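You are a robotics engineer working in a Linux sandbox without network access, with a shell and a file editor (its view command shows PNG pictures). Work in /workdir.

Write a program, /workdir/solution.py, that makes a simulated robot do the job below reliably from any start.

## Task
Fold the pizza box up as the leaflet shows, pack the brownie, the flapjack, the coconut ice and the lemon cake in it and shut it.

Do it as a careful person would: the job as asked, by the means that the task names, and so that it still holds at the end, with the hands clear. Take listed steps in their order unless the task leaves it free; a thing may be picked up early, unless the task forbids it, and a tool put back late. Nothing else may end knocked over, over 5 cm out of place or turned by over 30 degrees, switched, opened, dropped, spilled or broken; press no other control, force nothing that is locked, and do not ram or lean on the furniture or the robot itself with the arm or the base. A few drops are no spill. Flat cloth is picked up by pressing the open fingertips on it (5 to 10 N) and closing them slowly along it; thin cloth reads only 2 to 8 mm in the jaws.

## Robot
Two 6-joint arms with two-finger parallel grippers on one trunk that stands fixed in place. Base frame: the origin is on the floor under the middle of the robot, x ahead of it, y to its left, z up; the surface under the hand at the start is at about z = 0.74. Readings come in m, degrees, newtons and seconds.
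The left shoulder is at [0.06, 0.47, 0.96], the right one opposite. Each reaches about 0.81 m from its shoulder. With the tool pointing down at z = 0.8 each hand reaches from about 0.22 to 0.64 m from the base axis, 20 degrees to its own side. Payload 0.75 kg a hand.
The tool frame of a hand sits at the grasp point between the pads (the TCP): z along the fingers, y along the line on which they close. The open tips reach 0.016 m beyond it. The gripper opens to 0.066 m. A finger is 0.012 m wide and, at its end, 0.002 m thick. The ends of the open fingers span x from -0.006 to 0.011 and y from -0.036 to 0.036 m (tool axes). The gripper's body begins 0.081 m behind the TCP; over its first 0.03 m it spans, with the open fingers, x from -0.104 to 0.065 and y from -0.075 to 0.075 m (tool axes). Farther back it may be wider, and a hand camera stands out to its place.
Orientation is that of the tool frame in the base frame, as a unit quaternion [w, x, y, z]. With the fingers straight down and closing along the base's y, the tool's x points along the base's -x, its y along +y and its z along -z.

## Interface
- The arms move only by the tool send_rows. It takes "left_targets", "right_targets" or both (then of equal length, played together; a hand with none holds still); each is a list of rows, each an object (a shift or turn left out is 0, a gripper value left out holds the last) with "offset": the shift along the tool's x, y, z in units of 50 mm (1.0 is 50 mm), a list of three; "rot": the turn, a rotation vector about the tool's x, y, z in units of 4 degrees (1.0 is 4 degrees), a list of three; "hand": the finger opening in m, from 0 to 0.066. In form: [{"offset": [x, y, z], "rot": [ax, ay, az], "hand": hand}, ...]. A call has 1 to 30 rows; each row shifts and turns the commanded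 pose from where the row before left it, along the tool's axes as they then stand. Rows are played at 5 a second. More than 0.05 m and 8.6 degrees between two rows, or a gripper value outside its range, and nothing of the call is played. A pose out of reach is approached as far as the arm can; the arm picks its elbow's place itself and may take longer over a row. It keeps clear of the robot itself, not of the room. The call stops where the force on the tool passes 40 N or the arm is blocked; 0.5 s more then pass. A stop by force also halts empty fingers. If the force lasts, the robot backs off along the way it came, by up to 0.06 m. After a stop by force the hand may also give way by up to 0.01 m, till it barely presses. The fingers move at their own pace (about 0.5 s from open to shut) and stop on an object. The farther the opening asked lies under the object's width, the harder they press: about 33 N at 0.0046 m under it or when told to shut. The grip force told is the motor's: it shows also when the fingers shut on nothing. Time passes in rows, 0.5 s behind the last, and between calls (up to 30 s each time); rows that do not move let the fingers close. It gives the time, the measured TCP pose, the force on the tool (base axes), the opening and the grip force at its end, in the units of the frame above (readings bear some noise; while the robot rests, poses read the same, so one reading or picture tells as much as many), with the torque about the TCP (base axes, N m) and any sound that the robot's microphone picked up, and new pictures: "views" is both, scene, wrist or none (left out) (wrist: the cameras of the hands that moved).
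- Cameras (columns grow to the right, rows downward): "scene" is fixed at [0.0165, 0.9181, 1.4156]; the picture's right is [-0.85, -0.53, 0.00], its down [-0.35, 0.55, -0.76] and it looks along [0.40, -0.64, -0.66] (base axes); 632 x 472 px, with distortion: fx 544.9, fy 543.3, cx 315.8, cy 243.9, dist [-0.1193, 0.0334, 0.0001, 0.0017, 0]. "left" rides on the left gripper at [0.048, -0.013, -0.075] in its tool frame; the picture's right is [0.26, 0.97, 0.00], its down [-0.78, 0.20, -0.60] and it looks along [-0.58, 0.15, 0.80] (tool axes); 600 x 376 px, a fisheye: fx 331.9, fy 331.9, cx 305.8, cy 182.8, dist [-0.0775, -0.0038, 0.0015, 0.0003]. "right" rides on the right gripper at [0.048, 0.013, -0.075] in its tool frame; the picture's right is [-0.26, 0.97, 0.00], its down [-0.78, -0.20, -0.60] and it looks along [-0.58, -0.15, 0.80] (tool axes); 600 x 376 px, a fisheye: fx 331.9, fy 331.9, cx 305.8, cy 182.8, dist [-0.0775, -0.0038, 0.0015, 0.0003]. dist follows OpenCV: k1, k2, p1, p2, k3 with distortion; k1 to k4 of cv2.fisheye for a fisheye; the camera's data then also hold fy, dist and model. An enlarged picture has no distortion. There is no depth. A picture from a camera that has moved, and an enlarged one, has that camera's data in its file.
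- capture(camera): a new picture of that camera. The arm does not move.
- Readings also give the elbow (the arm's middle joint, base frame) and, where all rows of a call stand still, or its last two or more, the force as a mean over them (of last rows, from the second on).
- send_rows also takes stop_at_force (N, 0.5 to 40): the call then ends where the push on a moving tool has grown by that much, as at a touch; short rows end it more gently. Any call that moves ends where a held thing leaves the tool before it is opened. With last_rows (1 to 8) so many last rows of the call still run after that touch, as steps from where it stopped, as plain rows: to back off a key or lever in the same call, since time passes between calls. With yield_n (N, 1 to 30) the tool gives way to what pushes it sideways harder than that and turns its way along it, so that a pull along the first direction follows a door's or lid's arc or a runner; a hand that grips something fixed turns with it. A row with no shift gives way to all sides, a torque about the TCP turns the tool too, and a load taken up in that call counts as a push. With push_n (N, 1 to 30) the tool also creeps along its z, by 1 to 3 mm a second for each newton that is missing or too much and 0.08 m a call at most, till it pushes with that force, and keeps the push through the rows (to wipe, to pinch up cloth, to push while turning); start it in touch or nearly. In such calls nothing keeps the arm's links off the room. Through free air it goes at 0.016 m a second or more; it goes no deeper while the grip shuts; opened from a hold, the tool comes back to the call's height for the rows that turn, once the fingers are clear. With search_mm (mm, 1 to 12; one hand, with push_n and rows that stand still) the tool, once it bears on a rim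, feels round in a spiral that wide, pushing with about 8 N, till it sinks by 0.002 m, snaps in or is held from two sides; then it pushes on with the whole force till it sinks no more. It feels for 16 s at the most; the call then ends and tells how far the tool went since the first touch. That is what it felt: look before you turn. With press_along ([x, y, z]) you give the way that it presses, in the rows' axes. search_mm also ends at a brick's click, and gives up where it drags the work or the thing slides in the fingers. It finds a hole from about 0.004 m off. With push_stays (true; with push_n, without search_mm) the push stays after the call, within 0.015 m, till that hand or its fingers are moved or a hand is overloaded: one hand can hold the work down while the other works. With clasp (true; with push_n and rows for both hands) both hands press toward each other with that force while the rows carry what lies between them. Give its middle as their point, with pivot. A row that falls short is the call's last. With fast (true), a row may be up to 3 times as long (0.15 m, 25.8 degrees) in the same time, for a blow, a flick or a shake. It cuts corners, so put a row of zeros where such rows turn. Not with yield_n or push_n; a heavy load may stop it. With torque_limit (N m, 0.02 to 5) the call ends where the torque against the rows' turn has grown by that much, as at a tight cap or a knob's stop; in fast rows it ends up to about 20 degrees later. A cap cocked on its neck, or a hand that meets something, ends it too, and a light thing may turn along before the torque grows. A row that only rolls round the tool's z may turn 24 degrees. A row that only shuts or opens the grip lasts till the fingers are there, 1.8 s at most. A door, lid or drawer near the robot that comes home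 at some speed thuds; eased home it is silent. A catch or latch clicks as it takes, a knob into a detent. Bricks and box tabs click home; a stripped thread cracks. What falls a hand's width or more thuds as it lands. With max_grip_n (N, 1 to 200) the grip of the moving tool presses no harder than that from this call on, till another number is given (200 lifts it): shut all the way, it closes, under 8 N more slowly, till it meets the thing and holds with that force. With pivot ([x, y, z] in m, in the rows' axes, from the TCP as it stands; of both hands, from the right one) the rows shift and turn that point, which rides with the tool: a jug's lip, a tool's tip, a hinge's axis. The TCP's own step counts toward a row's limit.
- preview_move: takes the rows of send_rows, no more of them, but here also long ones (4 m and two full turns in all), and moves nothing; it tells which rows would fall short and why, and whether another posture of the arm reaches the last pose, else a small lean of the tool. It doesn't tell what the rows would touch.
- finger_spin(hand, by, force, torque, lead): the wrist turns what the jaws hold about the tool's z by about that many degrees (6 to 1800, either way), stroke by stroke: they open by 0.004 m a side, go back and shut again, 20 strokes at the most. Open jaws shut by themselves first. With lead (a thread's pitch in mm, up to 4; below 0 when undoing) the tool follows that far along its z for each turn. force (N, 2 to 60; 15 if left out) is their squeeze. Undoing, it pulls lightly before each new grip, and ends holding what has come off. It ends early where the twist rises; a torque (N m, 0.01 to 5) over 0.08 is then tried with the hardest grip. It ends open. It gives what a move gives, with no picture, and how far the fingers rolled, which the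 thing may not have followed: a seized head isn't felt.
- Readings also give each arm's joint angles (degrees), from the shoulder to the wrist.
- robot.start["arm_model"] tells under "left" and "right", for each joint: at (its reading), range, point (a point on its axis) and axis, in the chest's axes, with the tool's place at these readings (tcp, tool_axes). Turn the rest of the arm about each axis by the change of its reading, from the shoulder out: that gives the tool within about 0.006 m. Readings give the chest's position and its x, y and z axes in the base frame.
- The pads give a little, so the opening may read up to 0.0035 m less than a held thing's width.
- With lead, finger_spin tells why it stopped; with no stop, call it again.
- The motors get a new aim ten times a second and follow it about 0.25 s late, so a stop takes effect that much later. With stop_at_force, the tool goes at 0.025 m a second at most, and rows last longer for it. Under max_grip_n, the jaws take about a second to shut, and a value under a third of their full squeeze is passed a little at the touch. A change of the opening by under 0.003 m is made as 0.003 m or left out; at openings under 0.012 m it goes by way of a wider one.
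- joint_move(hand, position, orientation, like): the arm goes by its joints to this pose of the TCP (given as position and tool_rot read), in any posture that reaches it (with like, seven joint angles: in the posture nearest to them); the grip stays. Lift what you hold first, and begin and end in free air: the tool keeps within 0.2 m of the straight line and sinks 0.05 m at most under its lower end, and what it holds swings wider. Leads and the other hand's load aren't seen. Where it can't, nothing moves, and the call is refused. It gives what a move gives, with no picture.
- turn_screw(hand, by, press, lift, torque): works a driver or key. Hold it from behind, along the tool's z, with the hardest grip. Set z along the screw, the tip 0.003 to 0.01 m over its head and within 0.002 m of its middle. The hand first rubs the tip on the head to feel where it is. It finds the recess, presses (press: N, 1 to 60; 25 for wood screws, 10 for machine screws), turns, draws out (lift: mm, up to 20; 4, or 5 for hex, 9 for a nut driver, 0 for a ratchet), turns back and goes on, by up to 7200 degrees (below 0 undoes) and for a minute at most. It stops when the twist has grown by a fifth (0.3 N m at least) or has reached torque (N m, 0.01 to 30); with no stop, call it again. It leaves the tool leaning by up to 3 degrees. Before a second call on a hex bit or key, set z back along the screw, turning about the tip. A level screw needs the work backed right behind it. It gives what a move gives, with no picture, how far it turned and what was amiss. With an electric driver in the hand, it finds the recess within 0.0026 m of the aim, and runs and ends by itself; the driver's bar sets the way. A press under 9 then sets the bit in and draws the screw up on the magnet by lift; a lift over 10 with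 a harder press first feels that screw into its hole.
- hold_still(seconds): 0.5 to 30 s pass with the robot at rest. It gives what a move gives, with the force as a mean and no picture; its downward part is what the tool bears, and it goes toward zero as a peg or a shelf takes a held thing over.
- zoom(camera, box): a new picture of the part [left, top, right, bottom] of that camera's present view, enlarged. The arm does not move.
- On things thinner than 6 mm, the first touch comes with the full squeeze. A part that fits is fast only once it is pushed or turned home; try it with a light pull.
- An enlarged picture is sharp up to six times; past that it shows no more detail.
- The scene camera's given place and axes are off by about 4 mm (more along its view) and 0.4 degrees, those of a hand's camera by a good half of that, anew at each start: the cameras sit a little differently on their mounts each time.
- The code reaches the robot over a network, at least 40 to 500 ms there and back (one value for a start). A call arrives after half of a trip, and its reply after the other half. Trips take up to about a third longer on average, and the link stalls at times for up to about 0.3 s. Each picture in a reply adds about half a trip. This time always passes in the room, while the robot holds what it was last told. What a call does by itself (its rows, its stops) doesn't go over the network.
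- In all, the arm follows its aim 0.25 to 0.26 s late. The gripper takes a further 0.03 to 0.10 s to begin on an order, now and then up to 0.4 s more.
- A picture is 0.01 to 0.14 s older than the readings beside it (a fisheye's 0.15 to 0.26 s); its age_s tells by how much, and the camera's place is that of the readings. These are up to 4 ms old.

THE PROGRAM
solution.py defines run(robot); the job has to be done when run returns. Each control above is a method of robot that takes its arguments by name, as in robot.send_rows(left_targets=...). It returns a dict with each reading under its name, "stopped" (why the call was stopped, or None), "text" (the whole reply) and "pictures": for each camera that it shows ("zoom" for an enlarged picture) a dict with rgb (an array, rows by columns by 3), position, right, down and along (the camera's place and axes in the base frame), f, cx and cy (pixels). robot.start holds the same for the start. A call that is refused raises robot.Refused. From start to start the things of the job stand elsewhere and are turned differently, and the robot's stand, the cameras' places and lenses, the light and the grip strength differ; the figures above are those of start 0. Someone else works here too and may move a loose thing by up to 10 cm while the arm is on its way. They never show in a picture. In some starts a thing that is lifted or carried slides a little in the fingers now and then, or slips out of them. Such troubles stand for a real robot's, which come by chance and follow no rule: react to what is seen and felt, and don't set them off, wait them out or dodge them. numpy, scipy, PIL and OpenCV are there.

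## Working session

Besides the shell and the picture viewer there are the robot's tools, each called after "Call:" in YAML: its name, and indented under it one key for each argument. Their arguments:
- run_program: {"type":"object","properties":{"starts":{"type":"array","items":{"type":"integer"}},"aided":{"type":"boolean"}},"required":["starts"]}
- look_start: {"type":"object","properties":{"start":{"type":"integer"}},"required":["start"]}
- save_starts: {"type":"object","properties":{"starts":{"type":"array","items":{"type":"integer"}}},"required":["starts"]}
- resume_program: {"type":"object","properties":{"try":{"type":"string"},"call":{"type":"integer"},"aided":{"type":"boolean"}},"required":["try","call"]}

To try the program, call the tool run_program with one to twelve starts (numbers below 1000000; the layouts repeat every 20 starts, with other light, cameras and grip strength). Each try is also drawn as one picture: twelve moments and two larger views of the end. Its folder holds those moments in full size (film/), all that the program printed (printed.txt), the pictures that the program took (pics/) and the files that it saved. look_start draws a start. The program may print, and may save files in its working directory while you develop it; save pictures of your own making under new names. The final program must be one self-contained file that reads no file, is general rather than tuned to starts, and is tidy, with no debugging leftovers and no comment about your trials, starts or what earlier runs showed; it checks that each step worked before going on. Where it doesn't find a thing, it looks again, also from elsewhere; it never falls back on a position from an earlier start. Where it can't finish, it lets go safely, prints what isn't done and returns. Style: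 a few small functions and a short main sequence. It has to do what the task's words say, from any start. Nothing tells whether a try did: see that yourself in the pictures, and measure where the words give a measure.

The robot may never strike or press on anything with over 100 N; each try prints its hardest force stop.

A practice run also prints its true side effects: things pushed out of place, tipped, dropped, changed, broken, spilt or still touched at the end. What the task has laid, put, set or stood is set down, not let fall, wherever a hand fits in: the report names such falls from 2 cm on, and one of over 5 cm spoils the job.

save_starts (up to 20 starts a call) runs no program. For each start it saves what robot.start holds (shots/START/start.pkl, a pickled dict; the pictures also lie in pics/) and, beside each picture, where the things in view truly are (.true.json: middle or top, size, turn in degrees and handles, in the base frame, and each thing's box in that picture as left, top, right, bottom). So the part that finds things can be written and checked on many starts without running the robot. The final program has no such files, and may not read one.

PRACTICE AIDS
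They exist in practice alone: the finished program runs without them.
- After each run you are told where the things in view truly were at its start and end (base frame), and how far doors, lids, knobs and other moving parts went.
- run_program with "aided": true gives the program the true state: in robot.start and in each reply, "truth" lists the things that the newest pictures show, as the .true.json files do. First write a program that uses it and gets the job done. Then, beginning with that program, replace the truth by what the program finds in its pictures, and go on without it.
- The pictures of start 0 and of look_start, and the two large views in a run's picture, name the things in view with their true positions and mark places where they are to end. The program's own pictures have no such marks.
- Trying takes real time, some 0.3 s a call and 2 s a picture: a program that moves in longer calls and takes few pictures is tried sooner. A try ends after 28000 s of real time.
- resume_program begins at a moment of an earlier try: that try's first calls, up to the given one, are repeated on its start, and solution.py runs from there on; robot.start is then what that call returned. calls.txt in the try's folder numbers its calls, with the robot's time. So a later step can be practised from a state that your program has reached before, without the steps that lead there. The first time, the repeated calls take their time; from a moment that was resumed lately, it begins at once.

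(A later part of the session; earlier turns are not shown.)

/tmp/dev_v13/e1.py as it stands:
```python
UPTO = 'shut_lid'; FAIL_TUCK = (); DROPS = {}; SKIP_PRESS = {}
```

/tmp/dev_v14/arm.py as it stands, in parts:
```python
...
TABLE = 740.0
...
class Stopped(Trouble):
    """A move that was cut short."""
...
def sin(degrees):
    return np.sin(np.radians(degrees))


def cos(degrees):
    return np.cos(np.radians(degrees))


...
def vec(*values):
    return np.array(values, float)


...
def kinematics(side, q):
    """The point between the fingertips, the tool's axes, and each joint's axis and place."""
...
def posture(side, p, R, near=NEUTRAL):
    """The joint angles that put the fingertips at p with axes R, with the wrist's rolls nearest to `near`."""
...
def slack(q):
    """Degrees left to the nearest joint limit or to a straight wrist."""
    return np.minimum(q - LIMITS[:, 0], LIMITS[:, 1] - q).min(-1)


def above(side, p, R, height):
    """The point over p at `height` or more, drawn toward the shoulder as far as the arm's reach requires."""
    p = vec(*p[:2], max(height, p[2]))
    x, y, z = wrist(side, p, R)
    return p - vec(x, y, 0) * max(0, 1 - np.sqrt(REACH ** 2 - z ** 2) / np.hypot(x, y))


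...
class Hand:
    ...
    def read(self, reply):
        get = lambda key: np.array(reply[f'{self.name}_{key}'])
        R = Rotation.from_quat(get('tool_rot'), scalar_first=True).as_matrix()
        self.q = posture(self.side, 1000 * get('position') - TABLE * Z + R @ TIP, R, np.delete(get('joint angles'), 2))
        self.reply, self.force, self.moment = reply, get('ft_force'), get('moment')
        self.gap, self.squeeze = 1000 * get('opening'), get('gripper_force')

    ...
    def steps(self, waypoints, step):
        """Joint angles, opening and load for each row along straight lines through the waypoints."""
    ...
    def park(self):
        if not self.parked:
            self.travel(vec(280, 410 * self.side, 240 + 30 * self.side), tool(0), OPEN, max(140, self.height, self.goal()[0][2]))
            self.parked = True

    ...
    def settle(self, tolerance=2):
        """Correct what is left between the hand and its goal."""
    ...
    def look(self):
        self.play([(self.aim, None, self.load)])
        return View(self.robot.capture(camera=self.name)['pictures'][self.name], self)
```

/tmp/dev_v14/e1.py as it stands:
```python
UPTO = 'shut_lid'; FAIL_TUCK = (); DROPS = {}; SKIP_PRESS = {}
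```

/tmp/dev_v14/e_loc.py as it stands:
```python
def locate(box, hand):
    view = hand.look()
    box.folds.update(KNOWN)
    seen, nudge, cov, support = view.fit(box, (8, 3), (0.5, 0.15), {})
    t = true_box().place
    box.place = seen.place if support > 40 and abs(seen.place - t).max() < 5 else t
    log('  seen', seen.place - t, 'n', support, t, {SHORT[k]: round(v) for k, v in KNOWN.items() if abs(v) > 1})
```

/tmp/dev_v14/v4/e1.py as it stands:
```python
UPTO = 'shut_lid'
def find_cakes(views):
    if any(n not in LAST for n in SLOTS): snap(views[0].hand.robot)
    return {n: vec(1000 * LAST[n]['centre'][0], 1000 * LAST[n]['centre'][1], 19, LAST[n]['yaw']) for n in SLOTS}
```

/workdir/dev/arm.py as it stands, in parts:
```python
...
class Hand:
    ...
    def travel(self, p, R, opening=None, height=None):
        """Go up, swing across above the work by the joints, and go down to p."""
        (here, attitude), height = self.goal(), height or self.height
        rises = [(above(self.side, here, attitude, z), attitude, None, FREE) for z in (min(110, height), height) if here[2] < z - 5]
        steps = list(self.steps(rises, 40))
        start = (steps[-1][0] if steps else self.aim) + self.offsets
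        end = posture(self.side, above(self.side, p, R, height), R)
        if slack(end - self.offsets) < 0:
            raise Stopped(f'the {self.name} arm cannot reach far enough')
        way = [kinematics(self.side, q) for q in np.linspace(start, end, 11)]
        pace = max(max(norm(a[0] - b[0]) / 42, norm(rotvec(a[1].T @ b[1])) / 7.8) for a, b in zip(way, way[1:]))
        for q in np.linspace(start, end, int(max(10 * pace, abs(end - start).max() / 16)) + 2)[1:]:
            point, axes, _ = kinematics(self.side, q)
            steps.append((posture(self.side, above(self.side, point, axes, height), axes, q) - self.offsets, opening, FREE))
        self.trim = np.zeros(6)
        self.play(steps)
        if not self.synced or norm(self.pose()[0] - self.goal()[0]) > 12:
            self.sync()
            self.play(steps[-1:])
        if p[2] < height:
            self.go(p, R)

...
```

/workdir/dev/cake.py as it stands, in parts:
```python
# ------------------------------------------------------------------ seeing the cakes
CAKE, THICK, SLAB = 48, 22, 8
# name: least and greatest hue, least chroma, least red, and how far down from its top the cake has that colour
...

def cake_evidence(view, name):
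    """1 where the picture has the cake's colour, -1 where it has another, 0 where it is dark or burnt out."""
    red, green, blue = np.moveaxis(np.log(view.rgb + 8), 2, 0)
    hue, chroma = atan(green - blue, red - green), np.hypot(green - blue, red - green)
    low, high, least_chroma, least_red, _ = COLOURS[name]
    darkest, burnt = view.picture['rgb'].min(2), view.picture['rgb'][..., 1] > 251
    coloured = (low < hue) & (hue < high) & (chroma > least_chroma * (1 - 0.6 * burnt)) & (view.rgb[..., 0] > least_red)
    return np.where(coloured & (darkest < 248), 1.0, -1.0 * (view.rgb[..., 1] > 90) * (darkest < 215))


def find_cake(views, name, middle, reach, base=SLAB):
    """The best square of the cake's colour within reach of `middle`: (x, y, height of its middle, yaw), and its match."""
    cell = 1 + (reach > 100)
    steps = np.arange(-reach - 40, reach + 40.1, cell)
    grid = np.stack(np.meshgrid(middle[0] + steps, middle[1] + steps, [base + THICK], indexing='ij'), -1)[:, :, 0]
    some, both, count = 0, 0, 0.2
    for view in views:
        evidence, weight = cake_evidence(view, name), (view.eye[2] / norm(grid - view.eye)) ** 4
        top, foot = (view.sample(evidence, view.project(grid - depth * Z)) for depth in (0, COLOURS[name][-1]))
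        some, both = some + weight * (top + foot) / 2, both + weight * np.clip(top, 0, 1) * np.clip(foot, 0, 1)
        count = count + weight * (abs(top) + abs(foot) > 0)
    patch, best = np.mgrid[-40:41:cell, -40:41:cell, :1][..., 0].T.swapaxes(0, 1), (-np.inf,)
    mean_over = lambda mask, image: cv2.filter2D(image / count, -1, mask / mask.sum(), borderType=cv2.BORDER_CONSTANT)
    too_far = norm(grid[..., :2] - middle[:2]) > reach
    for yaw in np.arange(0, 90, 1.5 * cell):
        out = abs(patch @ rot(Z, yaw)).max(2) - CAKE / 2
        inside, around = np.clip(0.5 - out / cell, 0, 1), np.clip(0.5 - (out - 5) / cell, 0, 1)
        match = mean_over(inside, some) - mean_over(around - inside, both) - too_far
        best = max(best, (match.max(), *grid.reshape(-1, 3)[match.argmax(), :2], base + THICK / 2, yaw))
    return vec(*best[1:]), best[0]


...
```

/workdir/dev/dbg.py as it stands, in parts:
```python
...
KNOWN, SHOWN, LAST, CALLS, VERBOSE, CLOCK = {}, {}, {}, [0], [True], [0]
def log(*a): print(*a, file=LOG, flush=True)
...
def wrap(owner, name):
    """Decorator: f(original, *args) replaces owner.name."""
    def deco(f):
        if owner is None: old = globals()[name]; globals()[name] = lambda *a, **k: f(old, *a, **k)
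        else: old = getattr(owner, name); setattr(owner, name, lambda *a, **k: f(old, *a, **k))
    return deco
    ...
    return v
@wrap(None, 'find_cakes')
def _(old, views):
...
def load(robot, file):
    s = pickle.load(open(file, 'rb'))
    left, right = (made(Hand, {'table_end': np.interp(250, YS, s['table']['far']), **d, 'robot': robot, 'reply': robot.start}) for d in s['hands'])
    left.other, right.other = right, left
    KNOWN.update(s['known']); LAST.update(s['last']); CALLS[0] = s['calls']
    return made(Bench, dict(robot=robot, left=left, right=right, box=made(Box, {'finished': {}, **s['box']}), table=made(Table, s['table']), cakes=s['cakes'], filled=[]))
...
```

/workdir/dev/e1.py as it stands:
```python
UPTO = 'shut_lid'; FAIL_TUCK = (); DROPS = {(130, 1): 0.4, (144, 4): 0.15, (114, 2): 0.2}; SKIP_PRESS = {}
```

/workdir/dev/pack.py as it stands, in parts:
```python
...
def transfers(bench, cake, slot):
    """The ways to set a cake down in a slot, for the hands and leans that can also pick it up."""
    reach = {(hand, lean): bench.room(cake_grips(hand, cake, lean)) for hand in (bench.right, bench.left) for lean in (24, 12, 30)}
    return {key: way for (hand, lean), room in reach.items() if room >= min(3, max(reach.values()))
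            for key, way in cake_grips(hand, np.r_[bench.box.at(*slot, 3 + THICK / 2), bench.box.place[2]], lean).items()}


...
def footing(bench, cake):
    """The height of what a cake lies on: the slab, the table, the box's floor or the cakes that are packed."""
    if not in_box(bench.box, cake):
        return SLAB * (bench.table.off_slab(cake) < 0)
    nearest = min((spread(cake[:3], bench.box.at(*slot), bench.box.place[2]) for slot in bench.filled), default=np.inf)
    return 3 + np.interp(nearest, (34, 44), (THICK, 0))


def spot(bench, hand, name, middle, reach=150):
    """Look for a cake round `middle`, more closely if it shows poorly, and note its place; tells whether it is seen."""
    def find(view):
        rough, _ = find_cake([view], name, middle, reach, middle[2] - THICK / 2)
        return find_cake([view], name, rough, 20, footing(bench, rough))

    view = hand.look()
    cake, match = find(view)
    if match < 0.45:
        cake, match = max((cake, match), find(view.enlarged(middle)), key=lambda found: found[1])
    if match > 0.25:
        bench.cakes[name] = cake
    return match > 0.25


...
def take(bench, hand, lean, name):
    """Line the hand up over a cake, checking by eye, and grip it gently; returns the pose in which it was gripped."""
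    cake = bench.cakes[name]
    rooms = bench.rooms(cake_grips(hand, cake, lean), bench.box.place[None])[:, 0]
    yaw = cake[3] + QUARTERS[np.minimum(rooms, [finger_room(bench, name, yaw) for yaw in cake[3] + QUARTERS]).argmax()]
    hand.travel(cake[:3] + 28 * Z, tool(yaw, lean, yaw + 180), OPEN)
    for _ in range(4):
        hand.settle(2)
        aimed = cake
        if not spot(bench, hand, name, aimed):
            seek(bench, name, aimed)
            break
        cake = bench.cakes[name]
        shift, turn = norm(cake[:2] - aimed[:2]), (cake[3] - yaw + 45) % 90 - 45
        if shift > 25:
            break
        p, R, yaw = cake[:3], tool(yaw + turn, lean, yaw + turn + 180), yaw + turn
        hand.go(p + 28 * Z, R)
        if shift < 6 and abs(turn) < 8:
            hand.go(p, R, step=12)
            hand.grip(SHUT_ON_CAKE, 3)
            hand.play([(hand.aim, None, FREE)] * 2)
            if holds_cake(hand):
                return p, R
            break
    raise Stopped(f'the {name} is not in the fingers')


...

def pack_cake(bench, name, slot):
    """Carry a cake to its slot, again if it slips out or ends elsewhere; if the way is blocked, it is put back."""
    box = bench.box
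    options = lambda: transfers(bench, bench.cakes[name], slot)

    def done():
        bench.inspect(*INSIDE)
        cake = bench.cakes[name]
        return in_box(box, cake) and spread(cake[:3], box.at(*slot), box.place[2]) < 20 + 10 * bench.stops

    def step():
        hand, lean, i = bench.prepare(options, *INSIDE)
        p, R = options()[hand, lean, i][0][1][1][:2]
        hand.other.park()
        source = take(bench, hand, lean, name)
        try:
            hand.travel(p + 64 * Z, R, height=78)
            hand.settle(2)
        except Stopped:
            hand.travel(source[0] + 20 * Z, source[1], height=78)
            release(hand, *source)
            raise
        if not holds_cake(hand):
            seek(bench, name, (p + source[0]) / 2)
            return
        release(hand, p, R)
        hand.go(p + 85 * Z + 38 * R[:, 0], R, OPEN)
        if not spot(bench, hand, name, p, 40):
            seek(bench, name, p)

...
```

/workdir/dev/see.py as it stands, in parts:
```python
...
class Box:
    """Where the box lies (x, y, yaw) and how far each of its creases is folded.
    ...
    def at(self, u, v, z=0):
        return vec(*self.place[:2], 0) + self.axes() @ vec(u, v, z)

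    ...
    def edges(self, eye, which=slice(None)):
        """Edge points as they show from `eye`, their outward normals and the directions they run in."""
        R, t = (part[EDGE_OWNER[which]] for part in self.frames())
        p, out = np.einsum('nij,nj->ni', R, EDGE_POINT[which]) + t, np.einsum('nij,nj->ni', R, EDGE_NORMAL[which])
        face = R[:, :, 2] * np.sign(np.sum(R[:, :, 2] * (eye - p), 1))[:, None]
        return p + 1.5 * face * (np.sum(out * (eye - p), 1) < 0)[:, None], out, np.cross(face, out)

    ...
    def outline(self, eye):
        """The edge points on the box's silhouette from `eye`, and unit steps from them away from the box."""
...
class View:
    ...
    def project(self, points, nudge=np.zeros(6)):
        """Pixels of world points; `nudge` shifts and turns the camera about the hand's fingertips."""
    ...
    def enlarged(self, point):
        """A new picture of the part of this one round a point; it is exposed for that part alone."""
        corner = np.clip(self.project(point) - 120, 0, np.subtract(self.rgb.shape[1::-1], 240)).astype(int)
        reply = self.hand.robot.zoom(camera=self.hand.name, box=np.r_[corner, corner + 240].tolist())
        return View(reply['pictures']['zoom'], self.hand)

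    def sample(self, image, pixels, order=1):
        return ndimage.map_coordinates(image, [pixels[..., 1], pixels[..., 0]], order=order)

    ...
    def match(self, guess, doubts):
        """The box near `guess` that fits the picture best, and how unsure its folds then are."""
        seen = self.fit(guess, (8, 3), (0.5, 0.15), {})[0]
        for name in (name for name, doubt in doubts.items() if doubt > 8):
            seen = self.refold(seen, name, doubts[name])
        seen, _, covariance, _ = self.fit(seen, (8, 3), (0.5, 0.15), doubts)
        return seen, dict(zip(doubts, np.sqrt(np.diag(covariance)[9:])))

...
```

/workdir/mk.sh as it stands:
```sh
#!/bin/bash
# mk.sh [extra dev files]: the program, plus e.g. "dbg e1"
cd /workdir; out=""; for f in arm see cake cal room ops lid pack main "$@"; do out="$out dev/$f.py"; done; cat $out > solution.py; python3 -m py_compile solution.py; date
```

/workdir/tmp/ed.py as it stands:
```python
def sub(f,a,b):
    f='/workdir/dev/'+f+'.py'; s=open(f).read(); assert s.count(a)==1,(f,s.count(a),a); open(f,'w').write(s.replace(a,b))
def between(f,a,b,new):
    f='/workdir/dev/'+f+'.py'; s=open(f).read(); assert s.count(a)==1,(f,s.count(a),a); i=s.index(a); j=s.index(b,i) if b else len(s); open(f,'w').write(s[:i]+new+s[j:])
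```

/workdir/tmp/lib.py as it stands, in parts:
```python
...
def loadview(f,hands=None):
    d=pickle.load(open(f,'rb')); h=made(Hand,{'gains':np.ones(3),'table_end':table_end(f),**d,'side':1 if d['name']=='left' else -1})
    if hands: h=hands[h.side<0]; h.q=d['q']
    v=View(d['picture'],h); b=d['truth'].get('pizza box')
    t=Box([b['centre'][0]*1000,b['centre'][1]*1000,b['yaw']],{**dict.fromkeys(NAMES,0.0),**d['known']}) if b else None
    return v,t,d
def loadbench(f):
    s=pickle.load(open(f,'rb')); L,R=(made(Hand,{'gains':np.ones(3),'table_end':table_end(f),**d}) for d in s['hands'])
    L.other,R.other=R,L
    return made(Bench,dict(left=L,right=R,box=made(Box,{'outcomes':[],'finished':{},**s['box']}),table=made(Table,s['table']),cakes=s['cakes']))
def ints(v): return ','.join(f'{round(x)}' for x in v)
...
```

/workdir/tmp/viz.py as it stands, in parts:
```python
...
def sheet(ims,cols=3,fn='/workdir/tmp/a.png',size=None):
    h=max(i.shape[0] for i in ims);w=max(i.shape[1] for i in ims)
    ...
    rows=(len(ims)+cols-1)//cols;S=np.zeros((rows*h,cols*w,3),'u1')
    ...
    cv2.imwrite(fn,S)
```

```bash
cd /workdir/tmp; cat > r1.py <<'E'
from lib import *
v,t,d=loadview('/workdir/runs/088_start242/view0863.pkl'); h=v.hand
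print(h.name,d['q'],h.offsets)
p,R,_=kinematics(1,d['q']+h.offsets); print(p,R)
for z in (84,110,125,160,200,218,240):
    a=above(1,p,R,z); q=posture(1,a,R,d['q']); print(z,a,q-h.offsets,slack(q-h.offsets))
E
python3 r1.py; grep -n "travel(\|\.park(" ../dev/*.py | wc -l; cd ..; python3 - <<'E'
import glob,re,os,collections
C=collections.Counter(); n=0
for d in sorted(glob.glob('/workdir/runs/0[678]*_start*')):
    if not os.path.exists(d+'/log.txt'): continue
    L=open(d+'/log.txt').read().split('\n')
    if not any('--- survey' in l for l in L) or not any('--- pack' in l for l in L): continue
    n+=1; stage=None; last=None; ev=[]
    for l in L:
        if l.startswith('---'): stage=l[4:]
        m=re.match(r'([lr])#(\d+) @(\S+) .* g([\d.]+)/(\d+).*\[(\d+),(-?\d+),(-?\d+)',l)
        if m:
            b=[int(x) for x in m.groups()[5:]]
            z=int(m[3].split(',')[2])
            if last and (b[0]-last[0])**2+(b[1]-last[1])**2>20**2 and (float(m[4])>12 ) and z>45: ev.append(f'{stage}:{m[1]}{m[2]}z{z}g{m[4]}:{b[0]-last[0]},{b[1]-last[1]}')
            last=b
        if 'MOVED' in l:
            v=[float(x) for x in re.findall(r'-?\d\.\d+',l)[:6]]
            if v[2]==v[5]==0.759: ev.append(stage+':'+l.split()[1])
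    if ev: print(d[-12:],ev)
print(n)
E
```

```text
left [ 60.6  56.1  45.3 -16.  102.6 148.3] [-0.9 -0.5  0.2  4.3 -2.9  1.3]
[349.9  58.1  83.4] [[-0.  -1.  -0. ]
 [-0.9  0.   0.4]
 [-0.4  0.  -0.9]]
84 [349.9  58.1  84. ] [ 60.6  56.1  45.3 -16.  102.7 148.3] 11.937317013786839
110 [349.9  58.1 110. ] [ 60.6  54.6  43.1 -16.1 106.3 147.5] 13.372879161415455
125 [349.9  58.1 125. ] [ 60.6  54.   41.3 -16.3 108.5 147. ] 13.965626931358969
160 [349.9  58.1 160. ] [ 60.6  53.5  35.6 -16.7 114.6 145.6] 9.360270254445297
200 [348.4  60.6 200. ] [ 60.6  53.9  27.2 -17.6 122.5 143.6] 1.544401564924712
218 [345.4  65.7 218. ] [ 60.6  52.1  27.2 -17.8 124.2 143.2] -0.21539442208542425
240 [341.3  72.7 240. ] [ 60.6  49.9  27.2 -18.2 126.4 142.5] -2.3902563806336303
29
/067_start10 ['shut_lid:l1370z150g64.6:2,-59', 'shut_lid:l1375z240g66.1:-25,11']
069_start101 ['pack:brownie', 'pack:flapjack', 'pack:coconut', 'pack:lemon']
069_start114 ['pack:brownie']
071_start141 ['pack:brownie', 'pack:lemon']
071_start151 ['pack:coconut', 'pack:coconut']
072_start161 ['pack:flapjack', 'pack:flapjack']
072_start179 ['pack:flapjack', 'pack:flapjack']
075_start201 ['pack:brownie', 'pack:brownie']
075_start215 ['pack:flapjack', 'pack:flapjack']
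076_start216 ['pack:brownie']
076_start221 ['pack:lemon', 'pack:lemon']
076_start223 ['pack:brownie', 'pack:brownie']
084_start232 ['pack:brownie']
084_start237 ['pack:flapjack', 'pack:flapjack']
088_start114 ['pack:lemon']
088_start118 ['pack:coconut', 'pack:coconut']
088_start325 ['pack:r909z78g38.9:-27,93']
088_start329 ['pack:brownie']
088_start337 ['pack:coconut', 'pack:coconut']
98
```

```bash
cd /workdir/tmp; grep -E "match|cake " ../runs/088_start331/log.txt | tail -16; grep -E "^[lr]#91[0-6]" ../runs/088_start331/log.txt; python3 - <<'E'
from lib import *
ims=[]
for f,name in (('view0916','coconut ice'),('zoom0917','coconut ice'),('view0947','lemon cake'),('zoom0948','lemon cake'),('view0890','flapjack'),('view0920','coconut ice')):
    v,t,d=loadview(f'/workdir/runs/088_start331/{f}.pkl'); im=v.picture['rgb'][...,::-1].copy()
    c=1000*np.array(d['truth'][name]['centre'])-(0,0,729); cv2.circle(im,tuple(int(x) for x in v.project(c)),6,(0,255,0),2); ims.append(im)
sheet(ims,3,size=(600,400))
E
```

```text
  cake flap seen 890 375,74,14,81 e-1,-1,-1
  match coco full 0.76 357,-316,19,60
  cake coco seen 903 357,-316,19,60 e4,-1,1
  match coco full 0.07 301,19,14,81
  match coco ZOOM 0.21 301,20,14,82
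  cake coco UNSEEN 917 357,-316,19,60 e55,-338,-22
  match coco full 0.78 303,22,14,82
  cake coco seen 920 303,22,14,82 e1,0,0
  match lemo full 0.76 286,-266,19,57
  cake lemo seen 934 286,-266,19,57 e3,0,2
  MOVED lemon cake [0.311, 0.083, 0.82] [0.31, 0.084, 0.757] -98.0 0
  match lemo full 0.02 310,93,14,84
  match lemo ZOOM 0.21 309,82,14,81
  cake lemo UNSEEN 948 286,-266,19,57 e-25,-351,-25
  match lemo full 0.65 310,84,14,82
  cake lemo seen 951 310,84,14,82 e-1,-1,0
r#910 @303,23,78 e1,0,0 F-1,-1,-1 M2,0 a-3,1 g42.2/3
r#911 @303,23,15 e-1,0,0 F0,0,1 M-5,1 a-1,5 g42.2/2
r#912 @303,23,15 e0,0,-1 F2,0,1 M-3,2 a-1,1 g56.4/0
r#913 @303,23,44 e-1,0,2 F-1,0,-2 M4,-4 a-2,0 g56.4/0
r#914 @298,-12,84 e-1,1,1 F2,4,-1 M1,-7 a-1,2 g66.0/0
r#915 @298,-12,84 e-2,0,1 F1,3,-2 M1,-4 a-1,2 g66.0/0Traceback (most recent call last):
  File "<stdin>", line 4, in <module>
  File "/workdir/tmp/lib.py", line 12, in loadview
    d=pickle.load(open(f,'rb')); h=made(Hand,{'gains':np.ones(3),'table_end':table_end(f),**d,'side':1 if d['name']=='left' else -1})
                  ~~~~^^^^^^^^
FileNotFoundError: [Errno 2] No such file or directory: '/workdir/runs/088_start331/view0890.pkl'
```

View /workdir/tmp/a.png

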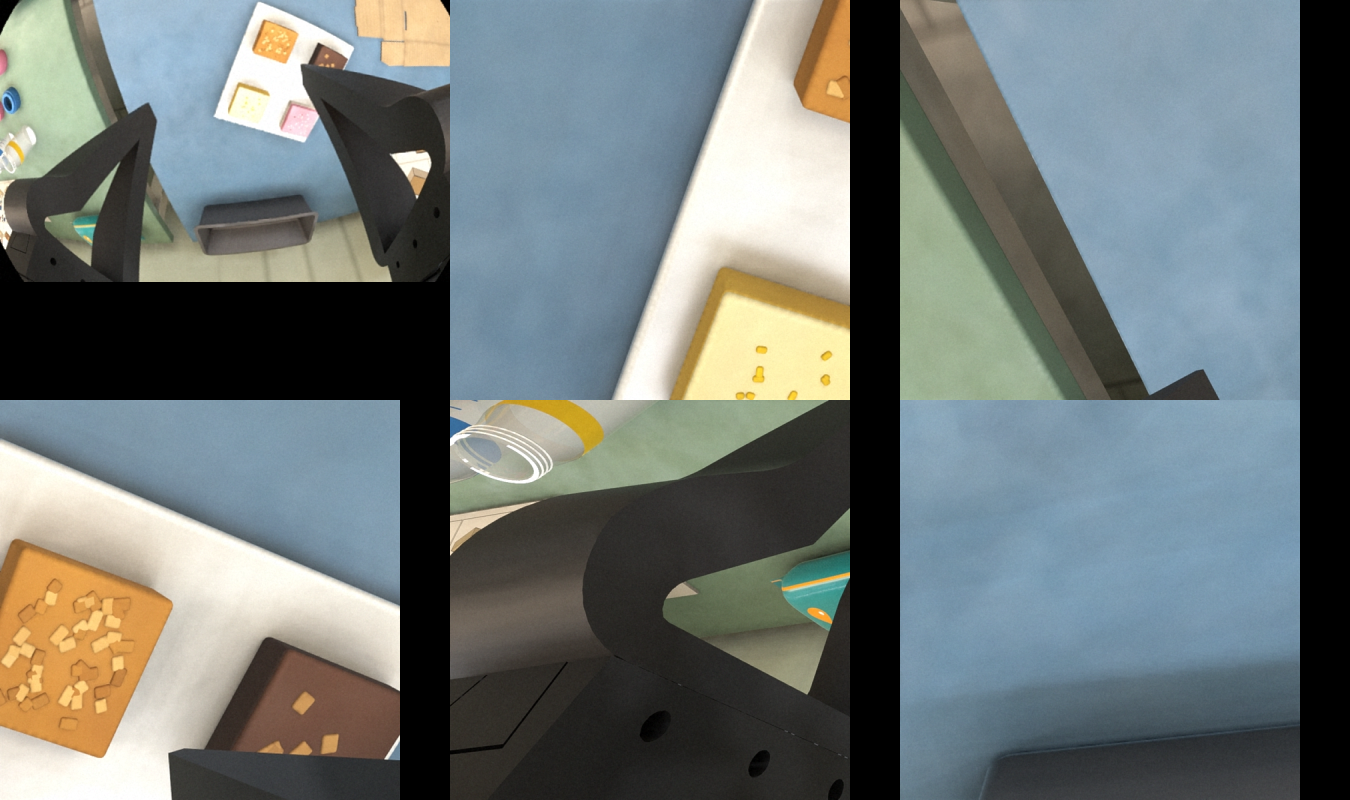

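```bash
cd /workdir/tmp; python3 - <<'E'
from lib import *
ims=[]
for f,name in (('view0916','coconut ice'),('zoom0917','coconut ice'),('view0920','coconut ice'),('view0947','lemon cake'),('zoom0948','lemon cake'),('view0951','lemon cake')):
    v,t,d=loadview(f'/workdir/runs/088_start331/{f}.pkl'); im=v.picture['rgb'][...,::-1].copy()
    c=1000*np.array(d['truth'][name]['centre'])-(0,0,729); px=v.project(c).astype(int); cv2.circle(im,tuple(px.tolist()),6,(0,255,0),2); ims.append(im)
    print(f,np.median(v.picture['rgb'][px[1]-15:px[1]+15,px[0]-15:px[0]+15].reshape(-1,3),0),100*v.hand.gains)
sheet(ims,3,size=(600,400))
E
```

```text
view0916 [255. 255. 255.] [102.2 102.1  95.8]
zoom0917 [255. 243. 255.] [102.2 102.1  95.8]
view0920 [255. 199. 224.] [102.2 102.1  95.8]
view0947 [255. 255. 254.] [102.2 102.1  95.8]
zoom0948 [255. 255. 253.] [102.2 102.1  95.8]
view0951 [255. 255. 233.] [102.2 102.1  95.8]
```

View /workdir/tmp/a.png

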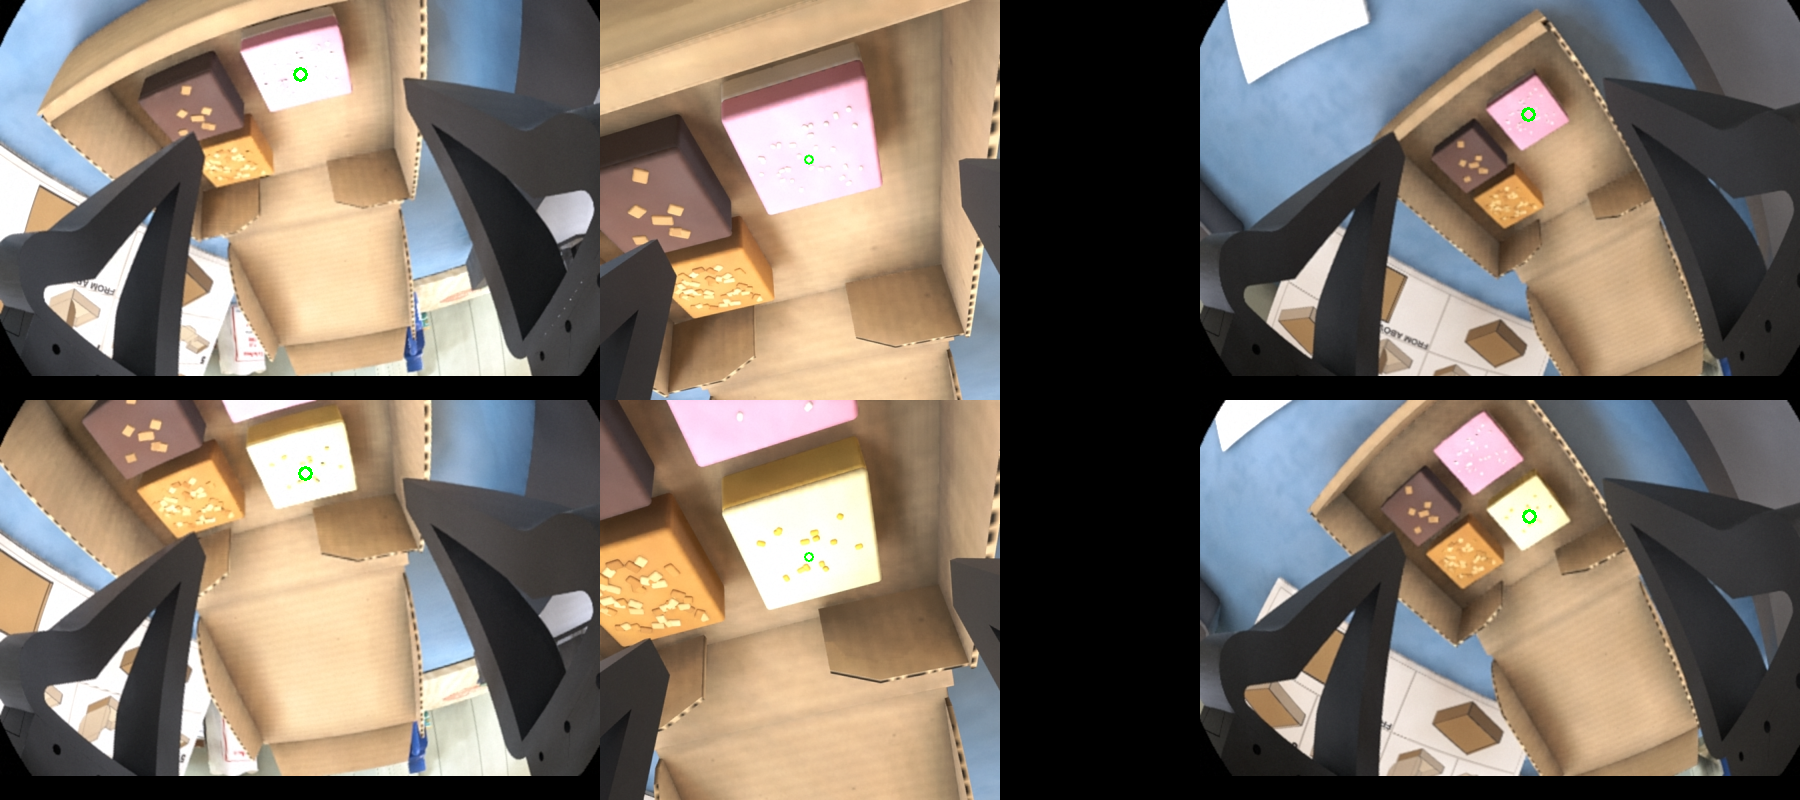

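```bash
cd /workdir/tmp; sed -n '/def follow/,$p' ../dev/see.py; cat > m1.py <<'E'
from lib import *
S=pickle.load(open('spots.pkl','rb'))
L=[s['f'] for s in S if s['seen']=='seen' and s['inbox'] and s['f'].split('/')[-2][:3] in ('075','076','084') and s['eye'][2]<170]
def misses(v,box):
    _,p,away=box.outline(v.eye); k=v.sample(v.kind,v.project(p-10*away),0)
    return np.sum(k<-1)
res=[]
for f in L+['/workdir/runs/088_start325/view0916.pkl']:
    v,t,d=loadview(f); b=Box(d['box']['place'],d['box']['folds'])
    row=[misses(v,b)]+[misses(v,Box(b.place+r*vec(cos(a),sin(a),0),b.folds)) for r in (25,50,90) for a in range(0,360,60)]
    res.append(row)
print(res[-1]); R=np.array(res[:-1]); print(len(R),np.percentile(R[:,0],[50,90,97,100]))
for i,r in enumerate((25,50,90)): print(r,np.percentile(R[:,1+6*i:7+6*i],[0,5,10,25,50]), np.median(R[:,1+6*i:7+6*i],0))
print([(L[i][-25:],R[i,0]) for i in np.argsort(-R[:,0])[:5]])
E
python3 m1.py
```

```text
    def follow(self, box, reach=60, spin=12):
        """Bring the box's place and folds up to date, if the picture shows it well; tells whether it does."""
        guesses = [(guess, 5) for guess in box.guesses()]
        found = [self.search(guess, reach, spin) for guess, _ in guesses]
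        guesses += [(guess, 0) for guess in found if norm((guess.place - box.place) * (1, 1, 3)) > 11]
        for least_doubt, tolerance in ((2, 0.12), (9, 0.3)):
            doubts = {name: max(least_doubt, box.doubts.get(name, 0)) for name in NAMES if box.folds[name] > 5 or name in box.doubts}
            fits = [(*self.match(guess, doubts), favour) for guess, favour in guesses]
            seen, doubts, _ = max(fits, key=lambda fit: self.score(fit[0]) + fit[2])
            agreeing, against = self.agreement(seen)
            if agreeing >= 30 and against <= tolerance * agreeing:
                box.place, box.folds, box.outcomes = seen.place, {**seen.folds, **box.finished}, []
                box.doubts = {name: max(3.5, doubts[name]) for name in box.doubts}
                return True
        return False


[np.int64(61), np.int64(111), np.int64(119), np.int64(58), np.int64(22), np.int64(24), np.int64(87), np.int64(105), np.int64(154), np.int64(71), np.int64(4), np.int64(10), np.int64(83), np.int64(103), np.int64(118), np.int64(37), np.int64(28), np.int64(3), np.int64(74)]
129 [0.  0.  3.2 6. ]
25 [ 0.  0.  0.  1. 11.] [43.  3.  1. 22.  4. 28.]
50 [ 0.  0.  0.  2. 25.] [48. 31. 18.  0. 15. 46.]
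90 [ 0.  0.  0.  0. 19.] [40. 35.  3.  0.  5. 31.]
[('075_start212/view1003.pkl', np.int64(6)), ('076_start220/view0994.pkl', np.int64(6)), ('076_start226/view0983.pkl', np.int64(4)), ('076_start226/view0932.pkl', np.int64(4)), ('084_start243/view0921.pkl', np.int64(3))]
```

```bash
cd /workdir/tmp; ls ../runs/088_start325/film ../runs/088_start242/film; python3 - <<'E'
from viz import *
fs=[sorted(glob.glob(f'/workdir/runs/088_start{n}/film/*.png'))[k] for n,k in ((325,11),(331,10),(328,10),(333,10),(329,10))]+['/workdir/runs/088_start325/pics/000_scene.png']
print(fs); sheet([cv2.imread(f) for f in fs],3,size=(560,420))
E
```

```text
../runs/088_start242/film:
00_0s.png
01_47s.png
02_95s.png
03_151s.png
04_244s.png
05_375s.png
06_538s.png
07_703s.png
08_867s.png
09_1079s.png
10_1338s.png
11_1614s.png

../runs/088_start325/film:
00_0s.png
01_42s.png
02_96s.png
03_138s.png
04_227s.png
05_312s.png
06_532s.png
07_736s.png
08_906s.png
09_1057s.png
10_1307s.png
11_1473s.png
['/workdir/runs/088_start325/film/11_1473s.png', '/workdir/runs/088_start331/film/10_1398s.png', '/workdir/runs/088_start328/film/10_1267s.png', '/workdir/runs/088_start333/film/10_1552s.png', '/workdir/runs/088_start329/film/10_1291s.png', '/workdir/runs/088_start325/pics/000_scene.png']
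```

View /workdir/tmp/a.png

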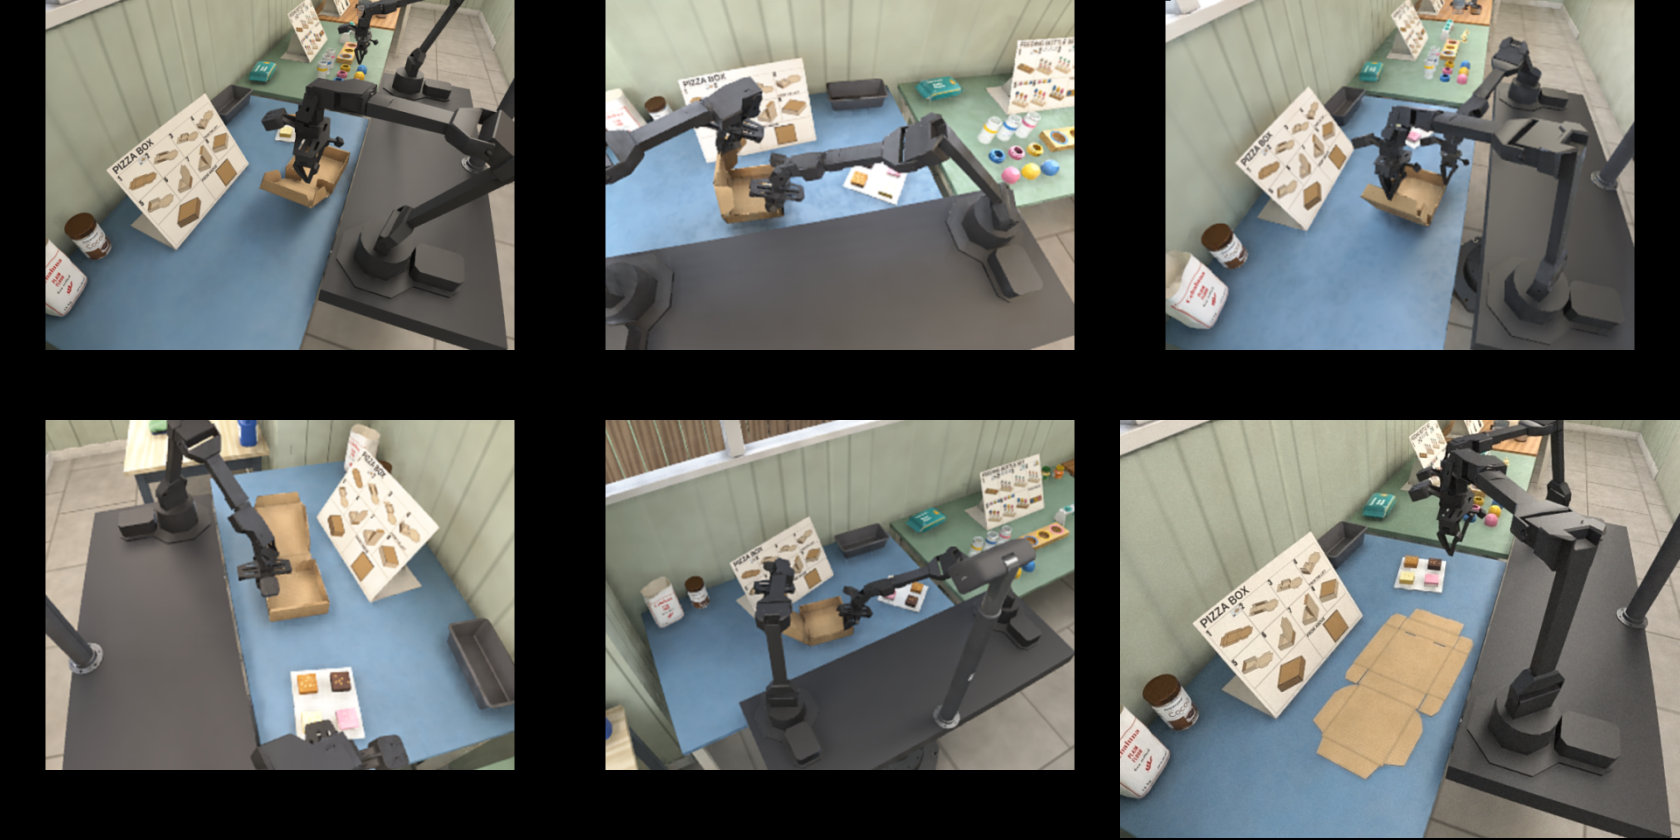

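```bash
cd /workdir/tmp; cat > e.py <<'E'
from ed import *
sub('cake','''def cake_evidence(view, name):
    """1 where the picture has the cake's colour, -1 where it has another, 0 where it is dark or burnt out."""''','''def cake_evidence(view, name, glare):
    """1 where the picture has the cake's colour, -1 where it has another, 0 where it is dark, `glare` where it is burnt out."""''')
sub('cake','''    return np.where(coloured & (darkest < 248), 1.0, -1.0 * (view.rgb[..., 1] > 90) * (darkest < 215))''','''    return np.select([coloured & (darkest < 248), darkest >= 215, view.rgb[..., 1] > 90], [1.0, glare, -1.0])''')
sub('cake','''def find_cake(views, name, middle, reach, base=SLAB):''','''def find_cake(views, name, middle, reach, base=SLAB, glare=0):''')
sub('cake','''cake_evidence(view, name), (view''','''cake_evidence(view, name, glare), (view''')
sub('cake','''CAKE, THICK, SLAB = 48, 22, 8''','''CAKE, THICK, SLAB, FLOOR = 48, 22, 8, 3''')
sub('pack','''bench.box.at(*slot, 3 + THICK / 2)''','''bench.box.at(*slot, FLOOR + THICK / 2)''')
sub('pack','''    return 3 + np.interp(nearest''','''    return FLOOR + np.interp(nearest''')
sub('pack','''def spot(bench, hand, name, middle, reach=150):
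    """Look for a cake round `middle`, more closely if it shows poorly, and note its place; tells whether it is seen."""
    def find(view):
        rough, _ = find_cake([view], name, middle, reach, middle[2] - THICK / 2)
        return find_cake([view], name, rough, 20, footing(bench, rough))

    view = hand.look()
    cake, match = find(view)
    if match < 0.45:
        cake, match = max((cake, match), find(view.enlarged(middle)), key=lambda found: found[1])
''','''def locate(bench, view, name, middle, reach):
    """A cake's place and match in one view. On the box's bare floor, only a cake is pale enough to burn out."""
    glare = lambda place: 0.7 * (footing(bench, place) == FLOOR)
    rough, _ = find_cake([view], name, middle, reach, middle[2] - THICK / 2, glare(middle) * (reach < CAKE))
    return find_cake([view], name, rough, 20, footing(bench, rough), glare(rough))


def spot(bench, hand, name, middle, reach=150):
    """Look for a cake round `middle`, more closely if it shows poorly, and note its place; tells whether it is seen."""
    view = hand.look()
    cake, match = locate(bench, view, name, middle, reach)
    if match < 0.45:
        closer = locate(bench, view.enlarged(middle[:3]), name, middle, reach)
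        cake, match = max((cake, match), closer, key=lambda found: found[1])
''')
sub('pack','''def pack_cake(bench, name, slot):
    """Carry a cake to its slot, again if it slips out or ends elsewhere; if the way is blocked, it is put back."""''','''def box_print(bench):
    """For each point on the box's edges, 1 if the scene camera sees card there, -1 if it sees the table, else 0."""
    c = bench.robot.capture(camera='scene')['pictures']['scene']
    d = ((bench.box.edges(Z)[0] + TABLE * Z) / 1000 - c['position']) @ np.transpose([c['right'], c['down'], c['along']])
    pixels = d[:, :2] / d[:, 2:] * c['f'] + (c['cx'], c['cy'])
    contrast = ndimage.map_coordinates(c['rgb'] @ vec(1, 0, -1), pixels.T[::-1], order=1)
    return np.sign(contrast) * (abs(contrast) > 22)


def pack_cake(bench, name, slot):
    """Carry a cake to its slot, again if it slips out or ends elsewhere.

    If the way is blocked or the box is moved meanwhile, the cake is put back first."""''')
sub('pack','''        source = take(bench, hand, lean, name)
''','''        before = box_print(bench)
        source = take(bench, hand, lean, name)
''')
sub('pack','''            hand.settle(2)
        except Stopped:''','''            hand.settle(2)
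            if np.sum(before * box_print(bench) < 0) > 30:
                raise Stopped('the box has been moved')
        except Stopped:''')
sub('arm','''        """Go up, swing across above the work by the joints, and go down to p."""''','''        """Go up as far as the joints allow, swing across above the work by the joints, and go down to p."""''')
sub('arm','''        steps = list(self.steps(rises, 40))
''','''        steps = []
        with suppress(Stopped):
            steps.extend(self.steps(rises, 40))
''')
sub('dbg','''@wrap(None, 'find_cakes')''','''@wrap(None, 'box_print')
def _(old, bench):
    s = old(bench); b = SHOWN.get('print', s); SHOWN['print'] = s
    log('  print', CALLS[0], np.sum(s > 0), np.sum(s < 0), 'flips', np.sum(b * s < 0), ints(bench.box.place)); return s
@wrap(None, 'find_cakes')''')
E
python3 e.py; cd ..; ./mk.sh dbg e1; cd tmp; cat > c10.py <<'E'
from lib import *
for n,f,name,mid in ((331,'view0916','coconut ice',(303,23,14)),(331,'view0947','lemon cake',(311,84,14)),(319,'view0993','coconut ice',(295,52,14)),(331,'view0916','lemon cake',(311,84,14)),(331,'view0889','coconut ice',(303,23,14))):
    b=loadbench(f'/workdir/runs/088_start{n}/ck_raise_lid.pkl'); v,t,d=loadview(f'/workdir/runs/088_start{n}/{f}.pkl'); b.box=Box(d['box']['place'],d['box']['folds']); b.filled=[]
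    if name=='lemon cake': b.filled=[(-33,-29)]
    print(n,f,name,locate(b,v,name,vec(*mid),40),locate(b,v,name,vec(*mid,0),150))
# blocked rise
b=loadbench('/workdir/runs/088_start242/ck_raise_lid.pkl'); v,t,d=loadview('/workdir/runs/088_start242/view0863.pkl'); h=b.left
h.q=h.aim=h.sent=d['q']; h.synced=True; h.height=218
def play(steps,**o):
    for s in steps: print(kinematics(1,s[0]+h.offsets)[0],s[0],round(slack(s[0]),1)); h.q=h.aim=s[0]
h.play=play; h.parked=False; h.park()
# scene print on a flat blank
from viz import load
c=load('/workdir/runs/088_start325/pics/000_scene.png')
class Rb:
    def capture(s,camera): return {'pictures':{'scene':c}}
b.robot=Rb(); b.box=Box((361,290,-7)); s=box_print(b); print(len(s),(s>0).sum(),(s<0).sum())
for r in (10,20,40,80):
    o=[]
    for a in range(0,360,60): b.box=Box((361+r*cos(a),290+r*sin(a),-7)); o.append(int(np.sum(s*box_print(b)<0)))
    print(r,o)
E
python3 c10.py
```

```text
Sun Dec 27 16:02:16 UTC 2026
331 view0916 coconut ice (array([301.,  20.,  14.,  81.]), np.float64(0.5045541713094855)) (array([301.,  20.,  14.,  81.]), np.float64(0.5045541713094855))
331 view0947 lemon cake (array([311.,  91.,  14.,  81.]), np.float64(0.38232459731409046)) (array([387.,  79.,  14.,  84.]), np.float64(0.0929195333978072))
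319 view0993 coconut ice (array([295. ,  52. ,  14. ,  58.5]), np.float64(0.5489081804351219)) (array([295. ,  52. ,  14. ,  58.5]), np.float64(0.5489081804351217))
331 view0916 lemon cake (array([302.,  26.,  36.,  63.]), np.float64(-0.18304296135459136)) (array([389.,  86.,  14.,  81.]), np.float64(0.0485532308782024))
331 view0889 coconut ice (array([333. ,  -4. ,  14. ,  34.5]), np.float64(2.6213599192538418e-17)) (array([ 321. , -119. ,   11. ,   88.5]), np.float64(0.0))
[349.9  58.1 110. ] [ 60.6  54.6  43.1 -16.1 106.3 147.5] 13.4
[348.4  60.6 146. ] [ 60.6  52.4  40.5 -16.4 111.  146.5] 13.0
[346.9  63.2 182. ] [ 60.6  51.3  35.7 -16.9 116.7 145.1] 7.3
[362.6  87.8 218. ] [ 57.1  46.   38.3 -16.2 117.8 134.2] 6.2
[374.7 114.8 220.6] [ 53.7  39.7  48.7 -15.  112.1 124.9] 11.9
[383.1 143.7 237.4] [ 50.3  34.   55.2 -14.  109.8 114.8] 14.2
[387.5 173.9 252.2] [ 46.8  28.2  61.7 -13.  107.5 104.7] 16.5
[388.  204.7 264.8] [ 43.4  22.5  68.2 -12.  105.2  94.6] 18.8
[384.7 235.5 275. ] [ 40.   16.7  74.7 -11.1 102.8  84.5] 21.2
[377.8 265.8 282.6] [ 36.6  10.9  81.2 -10.1 100.5  74.4] 23.5
[367.5 295.  287.6] [33.1  5.2 87.7 -9.1 98.2 64.3] 25.8
[354.2 322.6 289.8] [29.7 -0.6 94.2 -8.2 95.9 54.2] 28.1
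[338.3 348.2 289.2] [ 26.3  -6.4 100.7  -7.2  93.6  44.1] 30.4
[320.3 371.5 285.7] [ 22.8 -12.1 107.2  -6.2  91.3  34. ] 32.7
[300.7 392.1 279.3] [ 19.4 -17.9 113.7  -5.2  89.   23.9] 35.0
[280. 410. 270.] [ 16.  -23.7 120.2  -4.3  86.7  13.7] 37.3
1412 1174 217
10 [44, 26, 18, 21, 20, 19]
20 [261, 56, 50, 59, 46, 44]
40 [333, 254, 161, 217, 175, 358]
80 [648, 357, 371, 281, 310, 420]
```

```bash
cd /workdir; echo "UPTO = 'shut_lid'; FAIL_TUCK = (); DROPS = {(130, 1): 0.4}; SKIP_PRESS = {}" > dev/e1.py; ./mk.sh dbg e1
```

```text
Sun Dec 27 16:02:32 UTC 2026
```

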